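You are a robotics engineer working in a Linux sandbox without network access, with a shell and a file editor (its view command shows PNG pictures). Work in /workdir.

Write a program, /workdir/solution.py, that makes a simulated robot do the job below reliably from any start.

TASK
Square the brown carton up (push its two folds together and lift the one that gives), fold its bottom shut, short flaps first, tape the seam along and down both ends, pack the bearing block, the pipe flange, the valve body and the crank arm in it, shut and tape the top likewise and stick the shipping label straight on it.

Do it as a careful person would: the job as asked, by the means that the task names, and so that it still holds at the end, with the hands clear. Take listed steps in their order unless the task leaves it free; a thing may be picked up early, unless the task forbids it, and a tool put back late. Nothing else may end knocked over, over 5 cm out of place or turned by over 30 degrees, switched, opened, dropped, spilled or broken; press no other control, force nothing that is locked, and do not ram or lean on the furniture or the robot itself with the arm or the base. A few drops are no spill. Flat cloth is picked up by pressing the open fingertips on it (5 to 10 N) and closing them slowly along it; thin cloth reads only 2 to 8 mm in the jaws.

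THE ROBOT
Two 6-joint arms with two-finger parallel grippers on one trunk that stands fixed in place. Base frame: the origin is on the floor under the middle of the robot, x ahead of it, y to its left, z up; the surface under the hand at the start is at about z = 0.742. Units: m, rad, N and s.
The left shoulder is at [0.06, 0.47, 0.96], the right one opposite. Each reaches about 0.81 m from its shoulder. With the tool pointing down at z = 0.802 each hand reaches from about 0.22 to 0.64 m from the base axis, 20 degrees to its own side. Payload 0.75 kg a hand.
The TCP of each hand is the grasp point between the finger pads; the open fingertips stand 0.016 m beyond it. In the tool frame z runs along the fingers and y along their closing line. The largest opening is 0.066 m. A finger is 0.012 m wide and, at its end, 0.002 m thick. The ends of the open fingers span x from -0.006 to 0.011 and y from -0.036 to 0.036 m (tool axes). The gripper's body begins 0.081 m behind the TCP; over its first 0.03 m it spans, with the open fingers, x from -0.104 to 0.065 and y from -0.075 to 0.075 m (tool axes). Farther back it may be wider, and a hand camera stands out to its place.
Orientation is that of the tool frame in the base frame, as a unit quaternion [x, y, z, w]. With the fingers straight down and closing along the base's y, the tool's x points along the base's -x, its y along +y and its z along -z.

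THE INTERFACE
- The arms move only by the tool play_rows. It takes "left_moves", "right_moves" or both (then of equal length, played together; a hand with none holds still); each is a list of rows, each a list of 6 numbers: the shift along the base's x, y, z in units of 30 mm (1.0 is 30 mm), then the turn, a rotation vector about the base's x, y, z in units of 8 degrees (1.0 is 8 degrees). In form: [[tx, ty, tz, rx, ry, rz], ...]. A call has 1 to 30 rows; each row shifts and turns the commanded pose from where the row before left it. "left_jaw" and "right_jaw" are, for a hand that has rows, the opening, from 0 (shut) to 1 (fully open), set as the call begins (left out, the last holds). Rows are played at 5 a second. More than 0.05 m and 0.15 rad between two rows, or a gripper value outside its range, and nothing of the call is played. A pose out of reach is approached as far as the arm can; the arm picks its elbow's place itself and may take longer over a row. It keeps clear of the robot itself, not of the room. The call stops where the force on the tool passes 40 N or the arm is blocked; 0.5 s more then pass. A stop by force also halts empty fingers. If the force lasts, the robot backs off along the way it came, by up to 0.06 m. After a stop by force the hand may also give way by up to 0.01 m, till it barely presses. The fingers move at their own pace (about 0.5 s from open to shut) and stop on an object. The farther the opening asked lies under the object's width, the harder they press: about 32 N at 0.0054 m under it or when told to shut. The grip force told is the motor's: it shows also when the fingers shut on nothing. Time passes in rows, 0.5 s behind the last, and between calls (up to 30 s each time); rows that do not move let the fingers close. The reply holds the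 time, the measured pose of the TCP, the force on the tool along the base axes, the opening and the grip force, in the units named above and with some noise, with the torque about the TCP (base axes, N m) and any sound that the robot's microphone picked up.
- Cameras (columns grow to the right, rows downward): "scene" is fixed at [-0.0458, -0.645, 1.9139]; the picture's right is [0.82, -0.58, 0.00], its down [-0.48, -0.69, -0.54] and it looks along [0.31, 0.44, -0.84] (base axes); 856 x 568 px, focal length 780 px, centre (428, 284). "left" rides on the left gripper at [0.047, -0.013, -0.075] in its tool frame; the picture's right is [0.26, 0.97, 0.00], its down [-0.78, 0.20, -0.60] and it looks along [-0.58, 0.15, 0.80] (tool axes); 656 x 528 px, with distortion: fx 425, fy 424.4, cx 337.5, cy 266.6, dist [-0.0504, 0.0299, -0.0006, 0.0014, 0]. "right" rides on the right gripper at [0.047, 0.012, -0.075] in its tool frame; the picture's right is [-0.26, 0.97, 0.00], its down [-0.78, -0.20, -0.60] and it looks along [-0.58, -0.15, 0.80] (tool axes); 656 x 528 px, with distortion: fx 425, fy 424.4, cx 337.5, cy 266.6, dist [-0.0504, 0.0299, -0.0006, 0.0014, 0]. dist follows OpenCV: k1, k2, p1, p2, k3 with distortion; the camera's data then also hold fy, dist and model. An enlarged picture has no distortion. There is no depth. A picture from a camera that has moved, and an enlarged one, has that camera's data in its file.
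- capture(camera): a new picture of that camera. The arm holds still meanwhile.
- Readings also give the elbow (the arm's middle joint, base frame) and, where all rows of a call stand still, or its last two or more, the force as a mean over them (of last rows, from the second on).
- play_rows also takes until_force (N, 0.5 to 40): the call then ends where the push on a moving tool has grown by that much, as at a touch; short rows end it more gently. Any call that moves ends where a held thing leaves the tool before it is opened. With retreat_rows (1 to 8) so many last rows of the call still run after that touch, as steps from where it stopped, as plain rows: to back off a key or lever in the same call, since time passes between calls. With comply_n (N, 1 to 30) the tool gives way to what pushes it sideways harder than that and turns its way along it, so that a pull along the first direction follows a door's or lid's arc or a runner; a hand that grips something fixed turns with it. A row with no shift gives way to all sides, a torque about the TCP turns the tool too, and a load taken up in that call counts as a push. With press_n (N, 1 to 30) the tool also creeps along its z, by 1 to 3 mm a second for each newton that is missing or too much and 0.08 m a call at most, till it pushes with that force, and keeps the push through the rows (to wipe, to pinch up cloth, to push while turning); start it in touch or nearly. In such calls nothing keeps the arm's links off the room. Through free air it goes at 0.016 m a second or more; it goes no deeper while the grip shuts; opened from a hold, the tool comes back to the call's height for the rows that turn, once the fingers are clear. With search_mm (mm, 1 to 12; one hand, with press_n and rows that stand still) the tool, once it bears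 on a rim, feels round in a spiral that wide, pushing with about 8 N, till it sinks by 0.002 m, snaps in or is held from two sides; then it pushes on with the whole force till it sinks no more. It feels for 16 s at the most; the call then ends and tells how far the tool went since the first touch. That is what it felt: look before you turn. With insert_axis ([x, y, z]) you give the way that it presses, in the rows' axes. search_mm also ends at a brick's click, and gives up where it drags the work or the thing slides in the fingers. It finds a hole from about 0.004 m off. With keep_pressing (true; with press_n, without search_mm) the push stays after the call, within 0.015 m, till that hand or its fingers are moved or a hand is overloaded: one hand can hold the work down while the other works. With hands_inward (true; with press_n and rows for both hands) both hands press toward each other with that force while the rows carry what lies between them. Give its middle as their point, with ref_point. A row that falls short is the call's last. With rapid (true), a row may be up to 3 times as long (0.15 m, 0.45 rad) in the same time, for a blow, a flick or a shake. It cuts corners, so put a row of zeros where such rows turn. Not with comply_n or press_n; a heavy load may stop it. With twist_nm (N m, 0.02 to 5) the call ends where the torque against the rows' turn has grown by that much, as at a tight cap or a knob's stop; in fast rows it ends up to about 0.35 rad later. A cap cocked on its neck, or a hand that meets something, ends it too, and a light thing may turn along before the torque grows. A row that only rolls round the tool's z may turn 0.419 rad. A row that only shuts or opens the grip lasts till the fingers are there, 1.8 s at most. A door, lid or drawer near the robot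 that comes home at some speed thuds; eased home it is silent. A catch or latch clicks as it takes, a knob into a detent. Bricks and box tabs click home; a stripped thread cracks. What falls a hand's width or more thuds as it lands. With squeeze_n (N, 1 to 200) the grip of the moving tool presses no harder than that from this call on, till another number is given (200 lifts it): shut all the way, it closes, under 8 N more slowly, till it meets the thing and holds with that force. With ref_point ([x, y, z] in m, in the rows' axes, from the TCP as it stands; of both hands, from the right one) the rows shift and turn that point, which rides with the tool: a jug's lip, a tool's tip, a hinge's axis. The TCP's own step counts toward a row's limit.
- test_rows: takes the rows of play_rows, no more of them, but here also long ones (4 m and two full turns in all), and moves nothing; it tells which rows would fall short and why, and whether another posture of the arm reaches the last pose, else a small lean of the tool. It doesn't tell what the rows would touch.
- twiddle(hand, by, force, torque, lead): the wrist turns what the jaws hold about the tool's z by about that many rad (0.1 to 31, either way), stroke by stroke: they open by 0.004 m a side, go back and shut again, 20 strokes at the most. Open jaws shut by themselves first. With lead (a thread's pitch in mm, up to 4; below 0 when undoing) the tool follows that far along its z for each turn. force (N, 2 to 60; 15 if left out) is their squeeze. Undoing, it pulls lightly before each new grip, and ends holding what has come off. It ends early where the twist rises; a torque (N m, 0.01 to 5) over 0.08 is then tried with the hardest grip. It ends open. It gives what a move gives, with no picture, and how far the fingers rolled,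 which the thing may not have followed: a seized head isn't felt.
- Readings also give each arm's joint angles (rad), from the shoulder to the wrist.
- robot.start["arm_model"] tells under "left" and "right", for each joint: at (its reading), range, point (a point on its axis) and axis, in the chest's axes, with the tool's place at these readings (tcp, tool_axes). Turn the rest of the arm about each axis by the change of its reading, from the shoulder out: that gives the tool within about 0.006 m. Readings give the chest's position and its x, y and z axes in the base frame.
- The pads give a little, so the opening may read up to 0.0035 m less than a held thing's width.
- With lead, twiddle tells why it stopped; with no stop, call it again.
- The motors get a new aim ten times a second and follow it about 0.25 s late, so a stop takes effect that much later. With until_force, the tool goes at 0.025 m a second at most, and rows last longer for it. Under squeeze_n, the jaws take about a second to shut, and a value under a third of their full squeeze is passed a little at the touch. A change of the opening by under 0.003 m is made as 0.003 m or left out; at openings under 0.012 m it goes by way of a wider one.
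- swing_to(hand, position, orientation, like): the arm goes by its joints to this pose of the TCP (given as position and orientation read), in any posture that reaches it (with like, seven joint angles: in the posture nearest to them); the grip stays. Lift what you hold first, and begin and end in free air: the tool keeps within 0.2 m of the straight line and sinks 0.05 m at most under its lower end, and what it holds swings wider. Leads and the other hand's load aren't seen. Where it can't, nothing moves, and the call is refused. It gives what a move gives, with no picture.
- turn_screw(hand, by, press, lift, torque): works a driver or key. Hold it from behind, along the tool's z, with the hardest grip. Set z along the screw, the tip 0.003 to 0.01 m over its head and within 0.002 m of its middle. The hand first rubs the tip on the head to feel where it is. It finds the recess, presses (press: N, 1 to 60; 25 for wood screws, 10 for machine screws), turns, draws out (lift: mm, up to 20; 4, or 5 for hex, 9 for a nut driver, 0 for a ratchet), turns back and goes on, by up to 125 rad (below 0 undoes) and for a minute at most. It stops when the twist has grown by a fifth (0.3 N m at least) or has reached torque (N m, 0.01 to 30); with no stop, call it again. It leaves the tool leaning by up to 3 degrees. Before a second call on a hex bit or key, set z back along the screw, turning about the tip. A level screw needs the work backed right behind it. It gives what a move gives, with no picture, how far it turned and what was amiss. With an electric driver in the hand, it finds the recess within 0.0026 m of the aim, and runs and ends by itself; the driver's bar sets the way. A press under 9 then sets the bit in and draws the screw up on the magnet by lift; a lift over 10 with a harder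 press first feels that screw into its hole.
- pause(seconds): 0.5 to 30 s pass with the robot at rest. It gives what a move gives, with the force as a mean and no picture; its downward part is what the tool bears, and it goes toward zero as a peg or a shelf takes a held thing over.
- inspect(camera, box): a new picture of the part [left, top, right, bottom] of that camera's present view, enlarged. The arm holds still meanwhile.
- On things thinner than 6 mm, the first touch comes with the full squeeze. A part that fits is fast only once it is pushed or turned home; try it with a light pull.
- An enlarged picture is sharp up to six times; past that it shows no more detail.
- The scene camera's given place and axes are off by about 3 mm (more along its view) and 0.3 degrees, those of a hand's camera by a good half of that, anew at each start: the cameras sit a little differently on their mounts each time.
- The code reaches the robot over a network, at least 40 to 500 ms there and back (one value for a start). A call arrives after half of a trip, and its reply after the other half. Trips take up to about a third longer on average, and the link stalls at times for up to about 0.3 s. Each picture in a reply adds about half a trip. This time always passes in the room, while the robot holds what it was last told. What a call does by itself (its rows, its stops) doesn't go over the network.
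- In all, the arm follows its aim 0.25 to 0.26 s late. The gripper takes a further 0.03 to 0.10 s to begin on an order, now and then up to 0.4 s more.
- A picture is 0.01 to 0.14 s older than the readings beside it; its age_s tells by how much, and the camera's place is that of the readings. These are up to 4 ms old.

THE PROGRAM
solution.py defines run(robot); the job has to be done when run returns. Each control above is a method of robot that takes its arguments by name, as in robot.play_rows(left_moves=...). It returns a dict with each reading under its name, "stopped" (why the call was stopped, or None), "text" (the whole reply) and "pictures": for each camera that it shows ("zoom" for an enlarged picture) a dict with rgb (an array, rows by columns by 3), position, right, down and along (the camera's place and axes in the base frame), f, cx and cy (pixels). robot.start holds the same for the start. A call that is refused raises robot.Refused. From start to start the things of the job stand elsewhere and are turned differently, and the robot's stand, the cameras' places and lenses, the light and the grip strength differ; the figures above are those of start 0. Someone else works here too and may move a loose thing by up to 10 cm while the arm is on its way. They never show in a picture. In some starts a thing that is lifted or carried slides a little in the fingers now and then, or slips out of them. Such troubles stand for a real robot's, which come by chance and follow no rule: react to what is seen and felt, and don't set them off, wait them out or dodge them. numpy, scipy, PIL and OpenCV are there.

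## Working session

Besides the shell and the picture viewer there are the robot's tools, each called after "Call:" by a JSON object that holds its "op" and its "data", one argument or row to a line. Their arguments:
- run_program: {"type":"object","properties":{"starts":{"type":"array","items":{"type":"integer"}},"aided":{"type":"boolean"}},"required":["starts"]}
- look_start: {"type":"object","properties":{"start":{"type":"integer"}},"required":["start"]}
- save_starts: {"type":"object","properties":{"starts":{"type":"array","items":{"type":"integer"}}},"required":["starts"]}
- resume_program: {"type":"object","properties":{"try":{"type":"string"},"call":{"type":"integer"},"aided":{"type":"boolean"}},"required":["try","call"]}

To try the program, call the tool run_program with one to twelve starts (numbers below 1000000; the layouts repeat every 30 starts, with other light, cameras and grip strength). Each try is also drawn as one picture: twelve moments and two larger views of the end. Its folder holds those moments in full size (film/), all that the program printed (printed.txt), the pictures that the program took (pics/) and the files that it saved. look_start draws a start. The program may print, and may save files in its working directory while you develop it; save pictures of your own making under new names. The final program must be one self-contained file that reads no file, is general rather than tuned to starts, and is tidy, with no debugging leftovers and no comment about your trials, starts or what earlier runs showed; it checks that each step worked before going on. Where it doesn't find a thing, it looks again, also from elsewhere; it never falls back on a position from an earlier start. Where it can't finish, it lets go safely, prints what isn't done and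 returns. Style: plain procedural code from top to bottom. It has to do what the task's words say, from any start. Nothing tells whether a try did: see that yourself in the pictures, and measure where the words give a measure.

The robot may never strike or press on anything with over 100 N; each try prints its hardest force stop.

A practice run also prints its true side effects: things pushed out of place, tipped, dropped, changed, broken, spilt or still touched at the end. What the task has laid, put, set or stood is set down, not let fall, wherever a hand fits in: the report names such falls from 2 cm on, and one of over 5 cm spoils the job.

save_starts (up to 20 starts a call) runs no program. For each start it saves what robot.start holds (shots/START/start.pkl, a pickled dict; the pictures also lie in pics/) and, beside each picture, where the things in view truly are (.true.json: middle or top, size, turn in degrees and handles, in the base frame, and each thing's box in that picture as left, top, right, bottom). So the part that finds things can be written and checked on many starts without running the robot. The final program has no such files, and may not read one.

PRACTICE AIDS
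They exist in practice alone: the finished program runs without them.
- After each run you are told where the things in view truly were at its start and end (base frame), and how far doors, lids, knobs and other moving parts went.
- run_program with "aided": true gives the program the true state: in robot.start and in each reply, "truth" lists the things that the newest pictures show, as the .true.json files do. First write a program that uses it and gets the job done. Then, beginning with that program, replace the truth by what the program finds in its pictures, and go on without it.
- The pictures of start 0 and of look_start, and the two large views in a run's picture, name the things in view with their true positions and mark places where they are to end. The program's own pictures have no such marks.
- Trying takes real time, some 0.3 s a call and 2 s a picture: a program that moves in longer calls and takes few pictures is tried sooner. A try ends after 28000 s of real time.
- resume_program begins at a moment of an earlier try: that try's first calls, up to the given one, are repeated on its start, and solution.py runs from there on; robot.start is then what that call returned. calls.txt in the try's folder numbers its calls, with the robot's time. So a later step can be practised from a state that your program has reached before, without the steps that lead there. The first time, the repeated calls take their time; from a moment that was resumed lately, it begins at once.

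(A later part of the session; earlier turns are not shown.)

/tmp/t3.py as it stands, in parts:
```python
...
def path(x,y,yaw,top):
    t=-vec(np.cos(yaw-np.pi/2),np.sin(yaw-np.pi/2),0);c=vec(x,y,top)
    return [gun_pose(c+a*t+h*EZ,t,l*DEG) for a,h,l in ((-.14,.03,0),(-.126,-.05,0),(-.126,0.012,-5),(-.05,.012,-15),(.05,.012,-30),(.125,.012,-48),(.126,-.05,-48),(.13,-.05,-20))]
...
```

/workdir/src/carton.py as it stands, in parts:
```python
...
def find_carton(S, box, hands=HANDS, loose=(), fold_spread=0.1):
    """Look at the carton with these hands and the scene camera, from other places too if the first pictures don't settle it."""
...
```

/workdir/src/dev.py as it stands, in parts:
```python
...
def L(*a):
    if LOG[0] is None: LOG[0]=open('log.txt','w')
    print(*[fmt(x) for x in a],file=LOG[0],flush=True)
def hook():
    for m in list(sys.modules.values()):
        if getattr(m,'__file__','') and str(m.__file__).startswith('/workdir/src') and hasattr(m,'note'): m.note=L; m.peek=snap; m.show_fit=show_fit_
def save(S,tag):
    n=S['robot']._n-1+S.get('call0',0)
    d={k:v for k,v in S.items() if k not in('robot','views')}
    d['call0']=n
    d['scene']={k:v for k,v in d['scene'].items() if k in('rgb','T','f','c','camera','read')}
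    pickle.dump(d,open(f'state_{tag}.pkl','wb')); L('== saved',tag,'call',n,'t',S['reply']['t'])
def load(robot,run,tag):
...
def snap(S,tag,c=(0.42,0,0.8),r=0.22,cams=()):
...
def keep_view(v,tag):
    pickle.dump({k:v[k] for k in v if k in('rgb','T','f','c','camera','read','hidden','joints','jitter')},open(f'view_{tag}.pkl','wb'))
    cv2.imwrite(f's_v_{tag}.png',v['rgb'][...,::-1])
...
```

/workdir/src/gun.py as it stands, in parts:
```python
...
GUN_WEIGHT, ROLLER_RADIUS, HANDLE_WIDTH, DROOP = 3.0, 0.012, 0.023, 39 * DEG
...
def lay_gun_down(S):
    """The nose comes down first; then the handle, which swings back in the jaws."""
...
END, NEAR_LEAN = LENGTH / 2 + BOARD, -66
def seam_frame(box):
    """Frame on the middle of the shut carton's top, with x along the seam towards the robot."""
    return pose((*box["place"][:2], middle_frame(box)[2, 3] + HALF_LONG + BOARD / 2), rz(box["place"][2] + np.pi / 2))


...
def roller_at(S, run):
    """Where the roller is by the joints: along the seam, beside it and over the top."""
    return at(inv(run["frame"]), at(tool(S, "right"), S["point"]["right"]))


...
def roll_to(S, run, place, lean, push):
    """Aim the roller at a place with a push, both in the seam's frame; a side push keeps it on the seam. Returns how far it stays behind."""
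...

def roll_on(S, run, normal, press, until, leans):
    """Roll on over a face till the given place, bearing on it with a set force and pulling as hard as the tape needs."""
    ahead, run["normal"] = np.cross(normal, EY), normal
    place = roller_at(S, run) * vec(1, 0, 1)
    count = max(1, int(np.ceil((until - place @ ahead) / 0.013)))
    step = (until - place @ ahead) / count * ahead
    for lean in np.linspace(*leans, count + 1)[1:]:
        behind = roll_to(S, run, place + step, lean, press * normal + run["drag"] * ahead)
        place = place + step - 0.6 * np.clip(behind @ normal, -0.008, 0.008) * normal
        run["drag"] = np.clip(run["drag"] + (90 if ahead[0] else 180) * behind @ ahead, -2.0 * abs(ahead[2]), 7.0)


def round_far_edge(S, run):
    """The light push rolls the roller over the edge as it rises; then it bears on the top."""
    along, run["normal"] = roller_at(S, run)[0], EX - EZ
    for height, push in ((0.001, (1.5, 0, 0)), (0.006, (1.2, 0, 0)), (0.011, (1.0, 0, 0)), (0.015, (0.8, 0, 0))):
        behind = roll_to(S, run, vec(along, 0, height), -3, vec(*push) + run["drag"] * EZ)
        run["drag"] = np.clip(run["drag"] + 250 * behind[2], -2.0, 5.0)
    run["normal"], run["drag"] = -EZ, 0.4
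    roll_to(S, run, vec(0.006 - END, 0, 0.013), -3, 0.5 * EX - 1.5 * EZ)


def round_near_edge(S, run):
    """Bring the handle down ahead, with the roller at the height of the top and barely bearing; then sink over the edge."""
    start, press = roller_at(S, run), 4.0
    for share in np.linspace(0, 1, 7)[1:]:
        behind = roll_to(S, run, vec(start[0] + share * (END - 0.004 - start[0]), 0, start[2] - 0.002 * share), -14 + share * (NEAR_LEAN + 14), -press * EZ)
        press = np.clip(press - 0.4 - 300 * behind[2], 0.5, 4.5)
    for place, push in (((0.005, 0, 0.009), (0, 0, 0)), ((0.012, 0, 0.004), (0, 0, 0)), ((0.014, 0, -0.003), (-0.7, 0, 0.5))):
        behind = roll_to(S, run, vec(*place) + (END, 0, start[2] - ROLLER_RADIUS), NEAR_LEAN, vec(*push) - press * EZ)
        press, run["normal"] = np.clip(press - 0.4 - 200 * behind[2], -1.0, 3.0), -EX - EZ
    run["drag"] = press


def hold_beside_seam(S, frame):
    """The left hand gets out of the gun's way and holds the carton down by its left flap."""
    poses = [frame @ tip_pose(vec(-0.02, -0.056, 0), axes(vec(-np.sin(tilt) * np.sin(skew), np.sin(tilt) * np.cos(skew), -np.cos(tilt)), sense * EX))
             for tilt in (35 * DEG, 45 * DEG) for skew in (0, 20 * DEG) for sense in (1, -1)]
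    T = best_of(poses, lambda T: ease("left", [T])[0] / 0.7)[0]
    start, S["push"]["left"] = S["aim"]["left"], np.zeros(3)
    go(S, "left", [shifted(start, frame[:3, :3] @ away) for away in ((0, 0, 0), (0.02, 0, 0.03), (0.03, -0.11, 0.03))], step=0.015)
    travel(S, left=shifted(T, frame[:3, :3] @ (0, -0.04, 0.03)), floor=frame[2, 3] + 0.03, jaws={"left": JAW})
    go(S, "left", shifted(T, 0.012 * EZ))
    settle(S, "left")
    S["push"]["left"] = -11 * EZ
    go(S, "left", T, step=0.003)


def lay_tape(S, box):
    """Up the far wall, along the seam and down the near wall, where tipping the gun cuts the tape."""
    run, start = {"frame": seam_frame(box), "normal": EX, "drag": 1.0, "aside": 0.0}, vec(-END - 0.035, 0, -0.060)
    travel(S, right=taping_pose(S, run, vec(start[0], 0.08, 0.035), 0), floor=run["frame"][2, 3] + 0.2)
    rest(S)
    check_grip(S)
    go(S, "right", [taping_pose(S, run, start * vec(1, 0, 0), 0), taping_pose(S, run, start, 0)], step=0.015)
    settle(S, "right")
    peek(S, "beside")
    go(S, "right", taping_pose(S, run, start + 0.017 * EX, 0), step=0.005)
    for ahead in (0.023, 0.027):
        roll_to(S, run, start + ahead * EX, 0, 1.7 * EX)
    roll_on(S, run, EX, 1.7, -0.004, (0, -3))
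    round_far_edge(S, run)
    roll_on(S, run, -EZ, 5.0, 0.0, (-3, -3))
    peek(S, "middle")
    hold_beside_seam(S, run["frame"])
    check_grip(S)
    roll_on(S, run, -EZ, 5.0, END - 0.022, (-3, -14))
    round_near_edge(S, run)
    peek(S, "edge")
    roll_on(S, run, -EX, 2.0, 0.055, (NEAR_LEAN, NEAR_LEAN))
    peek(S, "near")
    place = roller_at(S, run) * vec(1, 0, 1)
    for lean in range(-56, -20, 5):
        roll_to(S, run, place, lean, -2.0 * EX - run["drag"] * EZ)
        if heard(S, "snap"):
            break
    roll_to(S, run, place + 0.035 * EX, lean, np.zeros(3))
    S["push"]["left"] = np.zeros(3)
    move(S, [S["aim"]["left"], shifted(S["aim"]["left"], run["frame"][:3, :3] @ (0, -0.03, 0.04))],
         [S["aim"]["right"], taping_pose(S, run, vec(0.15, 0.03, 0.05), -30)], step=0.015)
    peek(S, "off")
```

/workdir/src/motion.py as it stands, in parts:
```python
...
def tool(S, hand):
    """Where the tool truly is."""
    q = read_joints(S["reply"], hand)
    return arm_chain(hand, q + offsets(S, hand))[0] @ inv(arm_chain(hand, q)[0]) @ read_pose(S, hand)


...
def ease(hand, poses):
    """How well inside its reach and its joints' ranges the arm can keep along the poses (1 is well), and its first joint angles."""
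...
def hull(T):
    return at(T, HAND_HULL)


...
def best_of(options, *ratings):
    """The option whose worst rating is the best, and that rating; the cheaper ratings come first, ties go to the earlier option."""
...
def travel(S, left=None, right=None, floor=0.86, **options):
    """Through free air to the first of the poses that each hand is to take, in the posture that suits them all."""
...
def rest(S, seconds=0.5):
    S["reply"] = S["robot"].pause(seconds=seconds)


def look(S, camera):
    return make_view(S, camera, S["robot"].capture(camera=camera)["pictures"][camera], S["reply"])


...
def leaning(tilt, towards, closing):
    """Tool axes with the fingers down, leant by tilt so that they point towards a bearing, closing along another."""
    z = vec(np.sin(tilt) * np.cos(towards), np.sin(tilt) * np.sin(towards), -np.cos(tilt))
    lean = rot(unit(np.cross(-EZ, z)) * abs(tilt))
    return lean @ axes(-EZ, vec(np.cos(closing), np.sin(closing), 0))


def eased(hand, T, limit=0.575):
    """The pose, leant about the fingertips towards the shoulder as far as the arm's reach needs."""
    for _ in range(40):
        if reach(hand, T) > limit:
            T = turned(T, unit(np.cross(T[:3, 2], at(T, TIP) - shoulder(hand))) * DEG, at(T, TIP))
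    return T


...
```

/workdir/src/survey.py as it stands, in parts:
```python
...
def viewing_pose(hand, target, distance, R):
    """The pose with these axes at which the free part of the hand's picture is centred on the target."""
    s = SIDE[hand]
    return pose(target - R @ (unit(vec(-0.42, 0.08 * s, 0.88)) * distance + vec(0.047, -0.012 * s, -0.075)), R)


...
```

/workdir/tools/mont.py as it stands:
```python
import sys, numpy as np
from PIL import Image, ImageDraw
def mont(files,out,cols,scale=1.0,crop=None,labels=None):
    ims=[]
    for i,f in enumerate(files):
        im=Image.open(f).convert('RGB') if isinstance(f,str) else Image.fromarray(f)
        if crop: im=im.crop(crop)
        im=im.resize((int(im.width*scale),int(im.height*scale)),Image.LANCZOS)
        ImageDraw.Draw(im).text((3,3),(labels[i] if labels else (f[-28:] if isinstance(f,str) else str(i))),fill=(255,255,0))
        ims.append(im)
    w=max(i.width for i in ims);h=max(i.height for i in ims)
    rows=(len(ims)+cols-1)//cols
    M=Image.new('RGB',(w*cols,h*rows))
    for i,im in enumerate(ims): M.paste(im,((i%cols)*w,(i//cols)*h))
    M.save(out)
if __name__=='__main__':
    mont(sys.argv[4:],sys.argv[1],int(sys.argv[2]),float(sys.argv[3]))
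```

```bash
cd /workdir; for r in 071 073 074; do echo == $r; grep -E "^r |grip" runs/${r}_start8/log.txt | cut -c1-90 | awk 'NR<=16 || NR>=26'; done
```

```text
== 071
grip [-0.4634, 0.3134, 1.2863] [0.0454, 0.3469, -0.1939] 33.653 [[0.3, np.int64(321), np.i
grip [0.8847, 0.2282, -0.1329] [0.063, -1.791, -0.1254] 35.4438 [[-1.2, np.int64(332), np.
grip [-5.8493, 0.1101, -0.3475] [0.1958, 0.0047, -0.0233] 35.439 [[0.0, np.int64(322), np.
== 073
grip [-0.7258, 0.2801, 0.7411] [0.047, 0.6945, -0.1215] 33.3054 [[0.7, 328, 94], [-0.3, 32
r -125 -60 L0 P 3.0 -0.0 0.0 lag -5 -0 -2 rip
r -119 -60 L0 P 3.0 -0.1 0.0 lag -5 -0 -2
r -114 -46 L0 P 3.0 -0.1 1.0 lag -6 -0 -2 snap, rip
r -110 -35 L-1 P 3.0 -0.1 0.6 lag -5 -0 -2 rip
r -108 -24 L-1 P 3.0 -0.3 0.3 lag -5 -2 1
r -105 -13 L-2 P 3.0 -0.5 0.4 lag -4 -1 0 rip
r -102 -1 L-3 P 3.0 -0.7 0.4 lag -4 -1 -1
r -99 2 L-3 P 3.5 1.3 0.3 lag -37 13 -10 rip
r -49 12 L-3 P 0.5 1.1 -7.0 lag -4 -2 0 rip
r -37 11 L-3 P 0.2 0.7 -7.0 lag 4 -3 0
r -24 11 L-3 P 0.6 0.5 -7.0 lag -0 -1 1 rip
r -12 11 L-3 P 0.5 0.5 -7.0 lag 1 -0 0 rip
r 0 11 L-3 P 0.6 0.5 -7.0 lag -1 0 -0 rip
grip [-1.8591, 0.1483, -1.1328] [0.1148, 0.7929, 0.0379] 32.5126 [[0.3, 330, 101], [-0.1, 
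r 18 8 L-10 P -0.0 0.3 -6.0 lag 2 -1 -2
r 119 1 L-64 P -0.0 -0.0 -2.0 lag -4 0 1
r 125 1 L-64 P -0.0 -0.4 -2.0 lag -3 -2 8
r 129 -8 L-64 P -1.0 -0.6 1.0 lag 5 -1 -10
r 124 -9 L-64 P -3.0 -0.3 1.0 lag 10 2 -22
r 119 -20 L-64 P -3.0 -0.2 -2.9 lag 21 1 -18
r 114 -32 L-64 P -3.0 -0.1 -6.1 lag 15 1 -5
r 109 -43 L-64 P -3.0 -0.0 -7.0 lag 12 0 -3
r 105 -55 L-64 P -3.0 0.1 -7.0 lag 13 0 -6
r 92 -49 L-56 P -3.0 -0.4 -1.0 lag 24 -3 -13
r 92 -49 L-51 P -3.0 -0.6 -1.0 lag 26 -1 -16
r 92 -49 L-46 P -3.0 -0.6 -1.0 lag 29 -0 -18
r 92 -49 L-41 P -3.0 -0.5 -1.0 lag 30 1 -21
r 92 -49 L-36 P -3.0 -0.1 -1.0 lag 33 3 -24
r 92 -49 L-31 P -3.0 0.6 -1.0 lag 35 5 -26
r 92 -49 L-26 P -3.0 1.6 -1.0 lag 40 7 -30
r 92 -49 L-21 P -3.0 2.8 -1.0 lag 43 8 -32
r 127 -49 L-21 P 0.0 3.0 0.0 lag 18 9 -21
== 074
grip [1.6312, 0.207, 2.5443] [0.1692, 1.3541, -0.3] 37.6458 [[2.3, 341, 104], [1.4, 338, 1
r -125 -60 L0 P 1.7 -0.0 0.0 lag 1 -0 -0
r -121 -60 L0 P 1.7 -0.2 0.0 lag 4 -2 -1
r -125 -48 L0 P 1.7 -0.2 1.0 lag -1 -0 -3 rip
r -125 -37 L-1 P 1.7 -0.4 0.5 lag -0 -2 -0
r -125 -26 L-1 P 1.7 -0.7 0.5 lag -0 -2 0
r -125 -15 L-2 P 1.7 -0.7 0.6 lag -0 -1 -1
r -125 -4 L-3 P 1.7 -0.5 0.4 lag -5 3 -6
r -120 1 L-3 P 1.5 -0.3 -0.6 lag -3 2 -3
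r -120 6 L-3 P 1.2 -0.4 -1.3 lag -3 -1 2
r -120 11 L-3 P 1.0 -0.5 -0.9 lag -7 -1 3
r -120 15 L-3 P 0.8 -0.5 -0.1 lag -3 0 -0
r -107 13 L-3 P 0.5 -0.3 -1.5 lag -6 2 3
r -89 9 L-3 P 0.4 -0.3 -5.0 lag 0 -0 0 snap, rip
r -76 9 L-3 P 0.4 -0.4 -5.0 lag 1 -1 0
r -63 9 L-3 P 0.5 -0.5 -5.0 lag -1 -0 0 rip
r 54 9 L-9 P 0.4 -0.8 -5.0 lag 0 -1 -0
r 67 9 L-10 P 0.4 -0.8 -5.0 lag -2 0 -0 rip
r 79 10 L-12 P 0.2 -0.7 -5.0 lag -1 0 -0 rip
r 91 10 L-14 P 0.1 -0.7 -5.0 lag 1 -0 -0
r 93 10 L-22 P -0.0 -0.8 -4.0 lag -3 -0 -1 rip
r 97 9 L-31 P -0.0 -0.6 -3.8 lag -1 1 -2
r 100 9 L-40 P -0.0 -0.5 -3.9 lag -1 1 -2
r 103 9 L-48 P -0.0 -0.2 -4.2 lag -1 3 -3
r 106 8 L-57 P -0.0 0.2 -4.5 lag -2 3 -1
r 109 8 L-66 P -0.0 0.4 -4.5 lag -2 2 1
r 118 7 L-66 P 0.0 0.3 -3.9 lag 0 -1 0
r 125 2 L-66 P 0.0 -0.2 -3.0 lag -6 -5 15
r 127 -4 L-66 P -0.7 -0.6 0.8 lag -2 -4 -1
r 129 -16 L-66 P -2.0 -0.8 0.5 lag 1 -2 -9
r 129 -29 L-66 P -2.0 -1.0 -1.0 lag 1 -3 -4
r 128 -42 L-66 P -2.0 -1.0 -1.7 lag 1 -3 0
r 127 -54 L-66 P -2.0 -1.0 -1.7 lag 1 -2 -0
r 127 -54 L-56 P -2.0 -1.0 -1.7 lag 1 -2 2
r 127 -54 L-51 P -2.0 -1.0 -1.7 lag 2 -4 3
r 127 -54 L-46 P -2.0 -1.0 -1.7 lag 3 -3 2
r 127 -54 L-41 P -2.0 -1.0 -1.7 lag 3 -4 1 snap
r 162 -54 L-41 P 0.0 -1.0 0.0 lag 3 -2 -1
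grip [1.0985, 0.0103, -0.485] [0.0709, -12.9432, 0.0314] 49.7457 [[-12.7, 446, 151], [-12.
```

```bash
cd /workdir; cat src/dev.py; cat tools/last.sh; cat src/carton.py
```

```text
import pickle,sys,os,json
import motion
from motion import *
LOG=[None]
def fmt(x):
    if isinstance(x,np.ndarray): return np.round(x,4).tolist() if x.dtype.kind=='f' else x.tolist()
    if isinstance(x,(float,np.floating)): return round(float(x),4)
    if isinstance(x,(tuple,list)): return [fmt(y) for y in x]
    if isinstance(x,dict): return {k:fmt(y) for k,y in x.items()}
    return x
def L(*a):
    if LOG[0] is None: LOG[0]=open('log.txt','w')
    print(*[fmt(x) for x in a],file=LOG[0],flush=True)
def hook():
    for m in list(sys.modules.values()):
        if getattr(m,'__file__','') and str(m.__file__).startswith('/workdir/src') and hasattr(m,'note'): m.note=L; m.peek=snap; m.show_fit=show_fit_
def save(S,tag):
    n=S['robot']._n-1+S.get('call0',0)
    d={k:v for k,v in S.items() if k not in('robot','views')}
    d['call0']=n
    d['scene']={k:v for k,v in d['scene'].items() if k in('rgb','T','f','c','camera','read')}
    pickle.dump(d,open(f'state_{tag}.pkl','wb')); L('== saved',tag,'call',n,'t',S['reply']['t'])
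def load(robot,run,tag):
    S=pickle.load(open(f'/workdir/runs/{run}/state_{tag}.pkl','rb')); S['robot']=robot
    if 'joints' not in S:
        S['joints']={h:read_joints(S['reply'],h)+offsets(S,h) for h in HANDS};S['heading']={h:np.zeros(6) for h in HANDS}
    for k in('push','pushing'): S.setdefault(k,{h:np.zeros(3) for h in HANDS})
    if int(run[:3])<68:
        for h in HANDS: S['bias'][h][3:]=S['bias'][h][3:]@S['aim'][h][:3,:3]
    S.setdefault('point',{h:TIP for h in HANDS});S.setdefault('load',{h:(TIP,0.0) for h in HANDS})
    if int(run[:3])<73:
        for h in HANDS:
            S['bias'][h]=np.zeros(6);O=orders_for(S,h,[S['aim'][h]])[0][0];A=S['order'][h]
            S['bias'][h]=np.concatenate([A[:3,3]-O[:3,3],rotvec(O[:3,:3].T@A[:3,:3])])
    S.setdefault('grip',None)
    return S
def truth(r):
    return {t['name'].replace('brown carton ',''):t for t in r.get('truth',[])}
def show(S,tag='',hands=HANDS):
    r=S['reply']
    for h in hands: L(tag,h,'t',r['t'],'tip',tip(S,h),'lag',(lag(S,h)[:3]*1000).round(1),(lag(S,h)[3:]/DEG).round(1),'F',r[h+'_contact_force'],'w',width(S,h))
def angles(S,tag='',r=None):
    t=truth(r or S['reply'])
    c=t.get('brown carton',{})
    L(tag,'carton',c.get('centre'),c.get('yaw'),c.get('tilt'),' '.join(sorted(''.join(w[0] if w!='back' else 'k' for w in k.split())+'=%g'%v['now'] for k,v in t.items() if 'now' in v and (abs(v['now'])>0.9))))
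def snap(S,tag,c=(0.42,0,0.8),r=0.22,cams=()):
    uv=project(S['scene'],np.array(c)+block((-r*0.7,-r,-0.06),(r*0.7,r,r*0.5)))
    h,w=S['scene']['rgb'].shape[:2]
    k=min(1,max(np.ptp(uv[:,0])/w,np.ptp(uv[:,1])/h,1/6));size=k*vec(w,h)
    co=np.clip((uv.min(0)+uv.max(0)-size)/2,0,vec(w,h)-size)
    rr=S['robot'].inspect(camera='scene',box=[int(v) for v in (*co,*(co+size))])
    S['snapn']=S.get('snapn',0)+1
    cv2.imwrite(f"s_{S['snapn']:03d}_{tag}.png",rr['pictures']['zoom']['rgb'][...,::-1])
    for cam in cams:
        cv2.imwrite(f"s_{S['snapn']:03d}_{tag}_{cam}.png",S['robot'].capture(camera=cam)['pictures'][cam]['rgb'][...,::-1])
    if 'truth' in rr: angles(S,tag,rr)
    return rr
def fold(S,tag='',cams=()):
    t=truth(snap(S,tag,cams=cams))
    return t['left wall']['now'] if 'left wall' in t else t['right wall']['now'] if 'right wall' in t else 180-t['back wall']['now']
def draw(v,groups):
    im=v['rgb'].copy()
    im[v['hidden']>0]=im[v['hidden']>0]//2+np.array([0,0,60],'u1')
    for name,sol in groups:
        s=(line_samples if sol.shape[1]==2 else outline_samples)(v,v['T'],sol,3)
        if len(s):
            for p in project(v,edge_points(sol.reshape(-1,3),s)): cv2.circle(im,(int(round(p[0])),int(round(p[1]))),1,(255,0,255),-1)
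    return im
NF=[0]
def show_fit_(views,groups):
    NF[0]+=1
    cv2.imwrite(f'f_{NF[0]:03d}.png',np.hstack([cv2.resize(draw(v,groups),(int(v['rgb'].shape[1]*400/v['rgb'].shape[0]),400),interpolation=cv2.INTER_AREA) for v in views])[...,::-1])
def true_things(start):
    d=pickle.load(open('/workdir/tools/layouts.pkl','rb'))[start%30]
    return {n:t for n,t in d.items() if 'carton' not in n}
def true_obstacles(start):
    out=[]
    for n,t in true_things(start).items():
        s=np.array(t['size'])/2;lo,hi=t['foot_top_z']
        if abs(t['tilt']-90)<30: s=s[[0,2,1]]
        out.append(at(pose((*t['centre'][:2],0),rz(t['yaw']*DEG)),block((-s[0],-s[1],lo),(s[0],s[1],hi))))
    return np.array(out)
def keep_view(v,tag):
    pickle.dump({k:v[k] for k in v if k in('rgb','T','f','c','camera','read','hidden','joints','jitter')},open(f'view_{tag}.pkl','wb'))
    cv2.imwrite(f's_v_{tag}.png',v['rgb'][...,::-1])
def load_view(path):
    v=pickle.load(open(path,'rb'))
    soft=cv2.GaussianBlur(v['rgb'].astype(np.float32),(0,0),0.7);log=np.log(soft+6)
    v.update(soft=soft,red=log[...,0]-log[...,1],blue=log[...,2]-log[...,1],light=log[...,1]);return v
def fake_things(S,start):
    from things import SHAPES,remember,thing_frame
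    T=true_things(start);S['things']={};S['solids']={};S.setdefault('packed',[])
    for n in SHAPES:
        t=T.get(n) or T.get({'label':'shipping label','tape gun':'red tape gun'}.get(n))
        if t is None: t={'centre':{'tape gun':(.55,-.37),'valve body':(.3,.5),'label':(.58,.3)}[n],'yaw':-90 if n=='label' else 0}
        remember(S,n,thing_frame(*t['centre'][:2],(t['yaw']+90*(n=='label'))*DEG))
#!/bin/bash
# usage: last.sh [run] [glob] [cols] [scale] : log + montage of newest run
d=${1:-$(ls -d /workdir/runs/* | tail -1)}; [ -d "$d" ] || d=/workdir/runs/$1; echo $d
cut -c1-${W:-330} $d/log.txt | tail -${N:-60}
cd $d; f=$(ls ${2:-s_*.png} 2>/dev/null); [ -n "$f" ] && python3 /workdir/tools/mont.py /tmp/m.png ${3:-3} ${4:-0.6} $f
exit 0
from survey import *

# ---------------------------------------------------------------- finding the carton in any stance

FLAP_KEYS = [(wall, end) for end in (-1, 1) for wall in WALLS]
SHUT = np.pi / 2


def carton_state(stance, x, y, yaw, fold=np.pi / 2, flaps=None):
    return {"stance": stance, "place": vec(x, y, yaw), "fold": fold, "flaps": dict(flaps or {})}


def middle_frame(box):
    """Frame in the middle between the walls, with the axes of the carton's own."""
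    x, y, yaw = box["place"]
    tip_, z = {"lying": (0.0, BOARD + WIDTH / 2 * np.sin(box["fold"])), "bottom up": (-np.pi / 2, HALF_LONG + FLAP),
               "upright": (-np.pi / 2, HALF_LONG + BOARD / 2)}[box["stance"]]
    return pose((x, y, MAT_Z + z), rz(yaw - np.pi / 2) @ rot(EX * tip_))


def front_frame(box):
    return middle_frame(box) @ pose(-WIDTH / 2 * vec(np.cos(box["fold"]), 0, np.sin(box["fold"])))


def box_solids(box):
    return carton_solids(front_frame(box), box["fold"], box["flaps"])


def surface_points(solids, count=5):
    """Points spread through a set of blocks."""
    share = np.random.default_rng(0).uniform(0.04, 0.96, (len(solids), count * count, 3))
    return (solids[:, :1] + np.einsum("kni,kij->knj", share, solids[:, [4, 2, 1]] - solids[:, :1])).reshape(-1, 3)


def best_place(views, name, points, centre, shifts, turns):
    """The shift and turn about the centre that put the most of the points on the colour in all views, and that share."""
    best = (-1.0, None, None)
    for turn in turns:
        moved = ((points - centre) @ rz(turn).T + centre)[None] + shifts[:, None]
        total = 0.0
        for view in views:
            known = np.where(view["hidden"] > 0, np.float32(0.6), colour(view, name))
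            total = total + sample(cv2.copyMakeBorder(known, 1, 1, 1, 1, cv2.BORDER_CONSTANT, value=0.5), project(view, moved) + 1).mean(1)
        total = total / len(views) - 0.05 * np.linalg.norm(shifts, axis=1) - 0.01 * abs(turn)
        best = max(best, (total.max(), shifts[np.argmax(total)], turn), key=lambda b: b[0])
    return best[1], best[2], best[0]


def shift_grid(span, step):
    line = np.arange(-round(span / step), round(span / step) + 1) * step
    return np.array([(x, y, 0.0) for x in line for y in line])


def fit_carton(S, box, views, loose=(), fold_spread=0.1):
    """Fit the carton's place, the angle of its walls and of the loose flaps. Returns it and the share of its outline that agrees."""
    def state(x):
        return carton_state(box["stance"], *x[:4], box["flaps"] | dict(zip(loose, x[4:])))

    def attempt(start):
        sigma = np.concatenate([vec(0.03, 0.03, 0.15, fold_spread), np.full(len(loose), 0.3)])
        x, _, counts = fit_outlines(S, lambda x: [("card", box_solids(state(x)))], start, sigma, views, (30, 20, 12, 8, 5, 4), 8)
        return state(x), counts[:, 1].sum() / max(counts[:, 0].sum(), 60)

    start = np.concatenate([box["place"], [box["fold"]], [box["flaps"].get(key, 0.0) for key in loose]])
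    found = attempt(start)
    if found[1] < 0.7:
        shift, turn, _ = best_place(views, "card", surface_points(box_solids(box), 3), middle_frame(box)[:3, 3], shift_grid(0.13, 0.013),
                                    np.arange(-40, 41, 8) * DEG)
        start[:3] += (shift[0], shift[1], turn)
        found = max(found, attempt(start), key=lambda f: f[1])
    note("carton fit", found[0]["place"][:2], found[0]["place"][2] / DEG, found[0]["fold"] / DEG, [found[0]["flaps"][k] / DEG for k in loose], found[1])
    return found


def lookout(hand, target, swing=0.0, distance=0.40):
    """A pose on the hand's own side from which its camera sees the target."""
    bearing = np.arctan2(*(target - shoulder(hand))[1::-1]) + swing
    return viewing_pose(hand, target, distance, leaning(15 * DEG, bearing, bearing + np.pi / 2))


def find_carton(S, box, hands=HANDS, loose=(), fold_spread=0.1):
    """Look at the carton with these hands and the scene camera, from other places too if the first pictures don't settle it."""
    best = (box, 0.0)
    for swing in (0.0, 25 * DEG, -20 * DEG):
        target = middle_frame(best[0] if best[1] > 0.4 else box)[:3, 3]
        travel(S, **{hand: lookout(hand, target, SIDE[hand] * swing) for hand in hands}, floor=1.03)
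        rest(S)
        views = [look(S, hand) for hand in hands] + [look_closely(S, target + block((-0.17, -0.2, -0.1), (0.17, 0.2, 0.14)))]
        best = max(best, fit_carton(S, box, views, loose, fold_spread), key=lambda f: f[1])
        show_fit(views, [("card", box_solids(best[0]))])
        if best[1] > 0.6:
            break
    if best[1] < 0.4:
        raise Trouble("the carton can't be made out")
    S["box"] = best[0]
    return best[0]


# ---------------------------------------------------------------- standing the carton on end


def roof_grip(box, along, rolled):
    """The fingers reach over the upper long flap and pinch the wall behind its crease."""
    return front_frame(box) @ wall_frames(box["fold"])["back"] @ pose((along, -HALF_LONG - 0.001, -BOARD / 2), axes(EY, -EZ if rolled else EZ))


def standing_poses(box, goal, along, rolled):
    """The hand's way from the lying carton's roof to where the carton stands with that end up."""
    first, last = roof_grip(box, along, rolled), roof_grip(goal | {"fold": box["fold"]}, along, rolled)
    pitch, yaw = -np.pi / 2 * middle_frame(box)[:3, 0], goal["place"][2] - box["place"][2]
    poses = [shifted(first, -0.115 * first[:3, 2] + 0.10 * EZ), shifted(first, -0.115 * first[:3, 2]), first, shifted(first, 0.05 * EZ)]
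    for s in np.linspace(0, 1, 9)[1:]:
        drop = (2 * HALF_LONG + FLAP) * np.sin(s * np.pi / 2) + (WIDTH + BOARD) * np.cos(s * np.pi / 2)
        p = first[:3, 3] + s * (last[:3, 3] - first[:3, 3])
        poses.append(pose((p[0], p[1], MAT_Z + drop + 0.05), rz(s * s * yaw) @ rot(s * pitch) @ first[:3, :3]))
    return poses + [last, shifted(last, 0.11 * EZ)]


def stand_on_end(S, box, goal):
    """Take the lying carton by its roof and stand it up with its near end on top. Returns whether it stayed in the hand."""
    ways = [(hand, standing_poses(box, goal | {"place": goal["place"] - (0, 0, back)}, along, rolled))
            for hand in HANDS for back in (0, np.pi) for along in (0, -0.05, 0.05) for rolled in (False, True)]
    hand, poses = max(ways, key=lambda way: min(0.7, ease(*way)[0]))
    note("stand", hand, ease(hand, poses)[0])
    other = HANDS[1 - HANDS.index(hand)]
    travel(S, **{hand: poses, other: parked(other)}, floor=0.96, jaws={hand: 0.05})
    go(S, hand, poses[1])
    settle(S, hand)
    go(S, hand, poses[2], step=0.015)
    settle(S, hand, within=0.003)
    peek(S, "in")
    note("width", set_jaw(S, hand, 0.0, 5))
    go(S, hand, poses[3], step=0.012)
    peek(S, "up")
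    go(S, hand, poses[4:8], step=0.02, turn=0.1)
    peek(S, "half")
    go(S, hand, poses[8:-2], step=0.02, turn=0.1)
    note("width", width(S, hand))
    go(S, hand, shifted(poses[-2], 0.012 * EZ), step=0.012)
    settle(S, hand)
    peek(S, "over")
    feel(S, hand, -EZ, 0.024, behind=0.002)
    note("down", lag(S, hand), tool(S, hand)[:3, 3] - poses[-2][:3, 3])
    peek(S, "down")
    set_jaw(S, hand, 0.035)
    go(S, hand, shifted(S["aim"][hand], 0.115 * EZ), step=0.02)
    peek(S, "free")


# ---------------------------------------------------------------- turning the carton over between two hands

SIDE_GRIP = vec(0, 0.034, 0)


def bearing_of(v):
    return np.arctan2(v[1], v[0])


def flipping_frames(box, goal, sense):
    """Frames on the line between the hands, as the carton goes up, over and down, with the share of the turn."""
    start, end = middle_frame(box) @ pose(SIDE_GRIP), middle_frame(goal) @ pose(-SIDE_GRIP)
    corners = block((-LENGTH / 2, -HALF_LONG - BOARD, 0), (LENGTH / 2 + BOARD, HALF_LONG + FLAP, 0)) - SIDE_GRIP
    frames = []
    for s in np.linspace(0, 1, 15):
        R = rz(s * (goal["place"][2] - box["place"][2])) @ start[:3, :3] @ rz(sense * s * np.pi)
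        p = start[:3, 3] + s * (end[:3, 3] - start[:3, 3])
        frames.append((pose((p[0], p[1], MAT_Z + 0.022 - (corners @ R[2]).min()), R), s))
    return [(start, 0.0)] + frames + [(pose(end[:3, 3], frames[-1][0][:3, :3]), 1.0)]


def inward_of(hand, T):
    return -SIDE[hand] * T[:3, 2]


def side_poses(hand, frames, tilt, aside, closing, turning):
    """A hand's fingertips on its long wall all the way: two of them that turn with the carton, or both as one pivot."""
    poses = []
    for T, s in frames:
        inward = inward_of(hand, T)
        if turning:
            across = T[:3, :3] @ vec(np.cos(closing), np.sin(closing), 0)
            down = T[:3, :3] @ vec(-np.sin(closing), np.cos(closing), 0) * np.sign(np.cos(closing))
            roll = tilt * np.cos(s * np.pi) + aside
            R = axes(np.cos(roll) * inward + np.sin(roll) * down, across)
        else:
            R = leaning(np.pi / 2 - tilt, bearing_of(inward) + aside, bearing_of(inward) + aside + closing)
        poses.append(tip_pose(T[:3, 3] - inward * (WIDTH / 2 + BOARD + 0.005 * abs(R[:, 0] @ inward)), R))
    return poses


def obstacles(S, *but):
    """Blocks round the things that lie on the bench."""
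    return np.concatenate([solids for name, solids in S["solids"].items() if name not in but])


def room_over_bench(S, T, opening=0.0):
    """How far the hand keeps from the bench and from the things on it."""
    solids = at(T, hand_solids(opening))
    lowest = solids[2:, :, 2].min()
    return lowest - MAT_Z if lowest > 0.85 else min(lowest - MAT_Z, clearance(solids, obstacles(S)))


def plan_side(S, hand, frames, turning):
    def room(poses):
        worst = 1.0
        for k in (0, -1, -3, -5, 3):
            body, T, inward = at(poses[k], hand_solids(0.0)[2:].reshape(-1, 3)), frames[k][0], inward_of(hand, frames[k][0])
            off = (T[:3, 3] - body) @ inward - WIDTH / 2 - BOARD
            worst = min(worst, off.min() / 0.02, room_over_bench(S, shifted(poses[k], -0.01 * inward), JAW * turning) / 0.025)
        return worst

    def square_on(poses):
        return (0.45 - max(abs(T[:3, 0] @ inward_of(hand, F)) for T, (F, _) in zip(poses, frames))) / 0.03

    turns = [(t, a, c) for t, a in ((20, 0), (20, 4), (20, -4), (24, 0)) for c in (0, 180, 20, 200, -20, 160)] if turning else [
        (t, a, c) for a in (0, 20, -20, 35, -35) for t in (35, 45, 25) for c in (0, 180, 30, 210, -30, 150, 60, 240, -60, 120, 90, -90)]
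    return best_of((side_poses(hand, frames, *vec(*turn) * DEG, turning) for turn in turns), square_on, lambda poses: ease(hand, poses[::2])[0] / 0.7, room)


def plan_turn_over(S, box, goal):
    plans = []
    for sense in (1, -1):
        frames = flipping_frames(box, goal, sense)
        for turner in HANDS:
            sides = {hand: plan_side(S, hand, frames, hand == turner) for hand in HANDS}
            plans.append((min(side[1] for side in sides.values()), turner, frames, {hand: side[0] for hand, side in sides.items()}))
            note("turn over", sense, turner, [side[1] for side in sides.values()])
    return max(plans, key=lambda plan: plan[0])


def carry_between(S, frames, poses, turner=None, force=6.0):
    """Squeeze the carton between the hands and take it through the frames. Returns whether it stayed between them."""
    def apart(k, out, up=0.0):
        return [shifted(poses[hand][k], up * EZ - out * inward_of(hand, frames[k][0])) for hand in HANDS]

    def squeeze(k, newton):
        S["push"] = {hand: newton * inward_of(hand, frames[k][0]) for hand in HANDS}

    def held():
        note("span", np.linalg.norm(tip(S, "left") - tip(S, "right")) - WIDTH - 2 * BOARD, lag(S, "left")[:3] * 1000, lag(S, "right")[:3] * 1000)
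        return abs(np.linalg.norm(tip(S, "left") - tip(S, "right")) - WIDTH - 2 * BOARD) < 0.016

    travel(S, *apart(0, 0.045, 0.12), floor=0.96, jaws={hand: JAW * (hand == turner) for hand in HANDS})
    move(S, *apart(0, 0.03, 0.01))
    move(S, *apart(0, 0.012), step=0.01)
    settle(S, *HANDS)
    move(S, *apart(0, 0.0), step=0.004)
    squeeze(0, force)
    follow(S, *([T] * 4 for T in apart(0, 0.0)))
    peek(S, "held")
    for k in range(1, len(frames)):
        kept = held()
        if not kept:
            break
        squeeze(k, force)
        move(S, *apart(k, 0.0, -0.004 * (turner is not None and k == len(frames) - 1)), step=0.008, turn=0.08)
    squeeze(k, 0.0)
    move(S, *(shifted(S["aim"][hand], -0.015 * inward_of(hand, frames[k][0]) + 0.008 * EZ) for hand in HANDS), step=0.005)
    peek(S, "down")
    move(S, *(shifted(S["aim"][hand], 0.13 * EZ - 0.04 * inward_of(hand, frames[k][0])) for hand in HANDS))
    return kept


def turn_over(S, box, goal):
    _, turner, frames, poses = plan_turn_over(S, box, goal)
    return carry_between(S, frames, poses, turner)


def shift_carton(S, box, goal):
    """Slide the standing carton to a better place between the two hands."""
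    level = pose((0, -0.03 * (box["stance"] == "upright"), 0))
    first, last = middle_frame(box) @ level, middle_frame(goal) @ level
    frames = [(blend(first, last, s), s) for s in np.linspace(0, 1, 6)]
    sides = {hand: plan_side(S, hand, frames, False) for hand in HANDS}
    note("shift", [side[1] for side in sides.values()])
    return carry_between(S, frames, {hand: side[0] for hand, side in sides.items()})
```

```bash
cd /workdir
python3 - <<'E'
import re
p='/workdir/src/gun.py';s=open(p).read()
s=s.replace('''def roll_on(S, run, normal, press, until, leans):
    """Roll on over a face till the given place, bearing on it with a set force and pulling as hard as the tape needs."""
    ahead, run["normal"] = np.cross(normal, EY), normal
    place = roller_at(S, run) * vec(1, 0, 1)
''','''def roll_on(S, run, normal, press, until, leans, face=None):
    """Roll on over a face till the given place, pulling as the tape needs. The push eases as the roller passes the face's place, if that is given."""
    ahead, run["normal"] = np.cross(normal, EY), normal
    place = roller_at(S, run) * vec(1, 0, 1)
    if face is not None:
        place = place + (face - place @ normal) * normal
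''')
s=s.replace('''        place = place + step - 0.6 * np.clip(behind @ normal, -0.008, 0.008) * normal
''','''        place = place + step - 0.6 * (face is None) * np.clip(behind @ normal, -0.008, 0.008) * normal
''')
s=s.replace('''    for ahead in (0.023, 0.027):
        roll_to(S, run, start + ahead * EX, 0, 1.7 * EX)
    roll_on(S, run, EX, 1.7, -0.004, (0, -3))
''','''    for press in (1.5, 3.3):
        roll_to(S, run, start + 0.023 * EX, 0, press * EX)
    roll_on(S, run, EX, 3.3, -0.004, (0, -3), -END - ROLLER_RADIUS)
''')
s=s.replace('''    along, run["normal"] = roller_at(S, run)[0], EX - EZ
    for height, push in ((0.001, (1.5, 0, 0)), (0.006, (1.2, 0, 0)), (0.011, (1.0, 0, 0)), (0.015, (0.8, 0, 0))):
        behind = roll_to(S, run, vec(along, 0, height), -3, vec(*push) + run["drag"] * EZ)
''','''    run["normal"] = EX - EZ
    for height, push in ((0.001, (3.1, 0, 0)), (0.006, (2.8, 0, 0)), (0.011, (2.6, 0, 0)), (0.014, (2.4, 0, 0))):
        behind = roll_to(S, run, vec(-END - ROLLER_RADIUS, 0, height), -3, vec(*push) + run["drag"] * EZ)
''')
s=s.replace('''roll_to(S, run, vec(0.006 - END, 0, 0.013), -3, 0.5 * EX - 1.5 * EZ)''','''roll_to(S, run, vec(0.002 - END, 0, 0.011), -3, 0.5 * EX - 3.5 * EZ)''')
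s=s.replace('''roll_on(S, run, -EX, 2.0, 0.055, (NEAR_LEAN, NEAR_LEAN))''','''roll_on(S, run, -EX, 3.5, 0.055, (NEAR_LEAN, NEAR_LEAN))''')
s=s.replace('''((0.014, 0, -0.003), (-0.7, 0, 0.5))):''','''((0.013, 0, -0.003), (-2.0, 0, 0.5))):''')
s=s.replace('''roll_to(S, run, place, lean, -2.0 * EX - run["drag"] * EZ)''','''roll_to(S, run, place, lean, -2.5 * EX - run["drag"] * EZ)''')
s=s.replace('''S["push"]["left"] = -11 * EZ''','''S["push"]["left"] = -14 * EZ''')
open(p,'w').write(s)
E
cat > solution.py <<'E'
import sys; sys.path[:0]=['/workdir/src','/workdir/tools']
from gun import *
from dev import *
import gun
hook()
def run(robot):
    S=load(robot,'074_start8','gun')
    box=S['box']
    def pk(S,tag):
        if tag in('swung','stood','nose','middle','laid'): return
        rr=snap(S,tag,c=at(tool(S,'right'),S['point']['right'])+0.03*EZ,r=0.14);g=[t for t in rr['truth'] if 'gun' in t['name']]
        L('   ',[(t['centre'],t['yaw'],t['tilt']) for t in g],(tool(S,'right')@inv(S['grip']))[:3,3] if S.get('grip') is not None else '',[t['centre'] for t in rr['truth'] if t['name']=='brown carton'])
    gun.peek=pk
    import dev; dev.angles=lambda *a:None
    lay_tape(S,box)
    save(S,'cut')
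    lay_gun_down(S)
    box=find_carton(S,box)
    save(S,'taped')
    for h in HANDS: keep_view(look(S,h),h)
    F=seam_frame(box)
    for h in HANDS:
        opts=[eased(h,viewing_pose(h,at(F,(-.11,0,-.04)),d,leaning(t*DEG,b*DEG,c*DEG))) for d in(.22,.28) for t in (0,15,30,45) for b in (60,100,150,200,240) for c in (0,45,90,135,180,225,270,315)]
        def rate(T):
            cam=at(T,vec(.047,0,-.075));p=at(inv(F),cam)
            return min((-p[0]-.11)/np.linalg.norm(p-vec(-.11,0,-.04))/.5,(hull(T)[:,2].min()-.87)/.03)
        T,sc=best_of(opts,rate,lambda T:ease(h,[T])[0]/.5);L(h,sc,T[:3,3],T[:3,2],T[:3,0])
        if h=='right':
            travel(S,right=T,floor=.95);rest(S);keep_view(look(S,'right'),'far')
E
```

```text
(no output)
```

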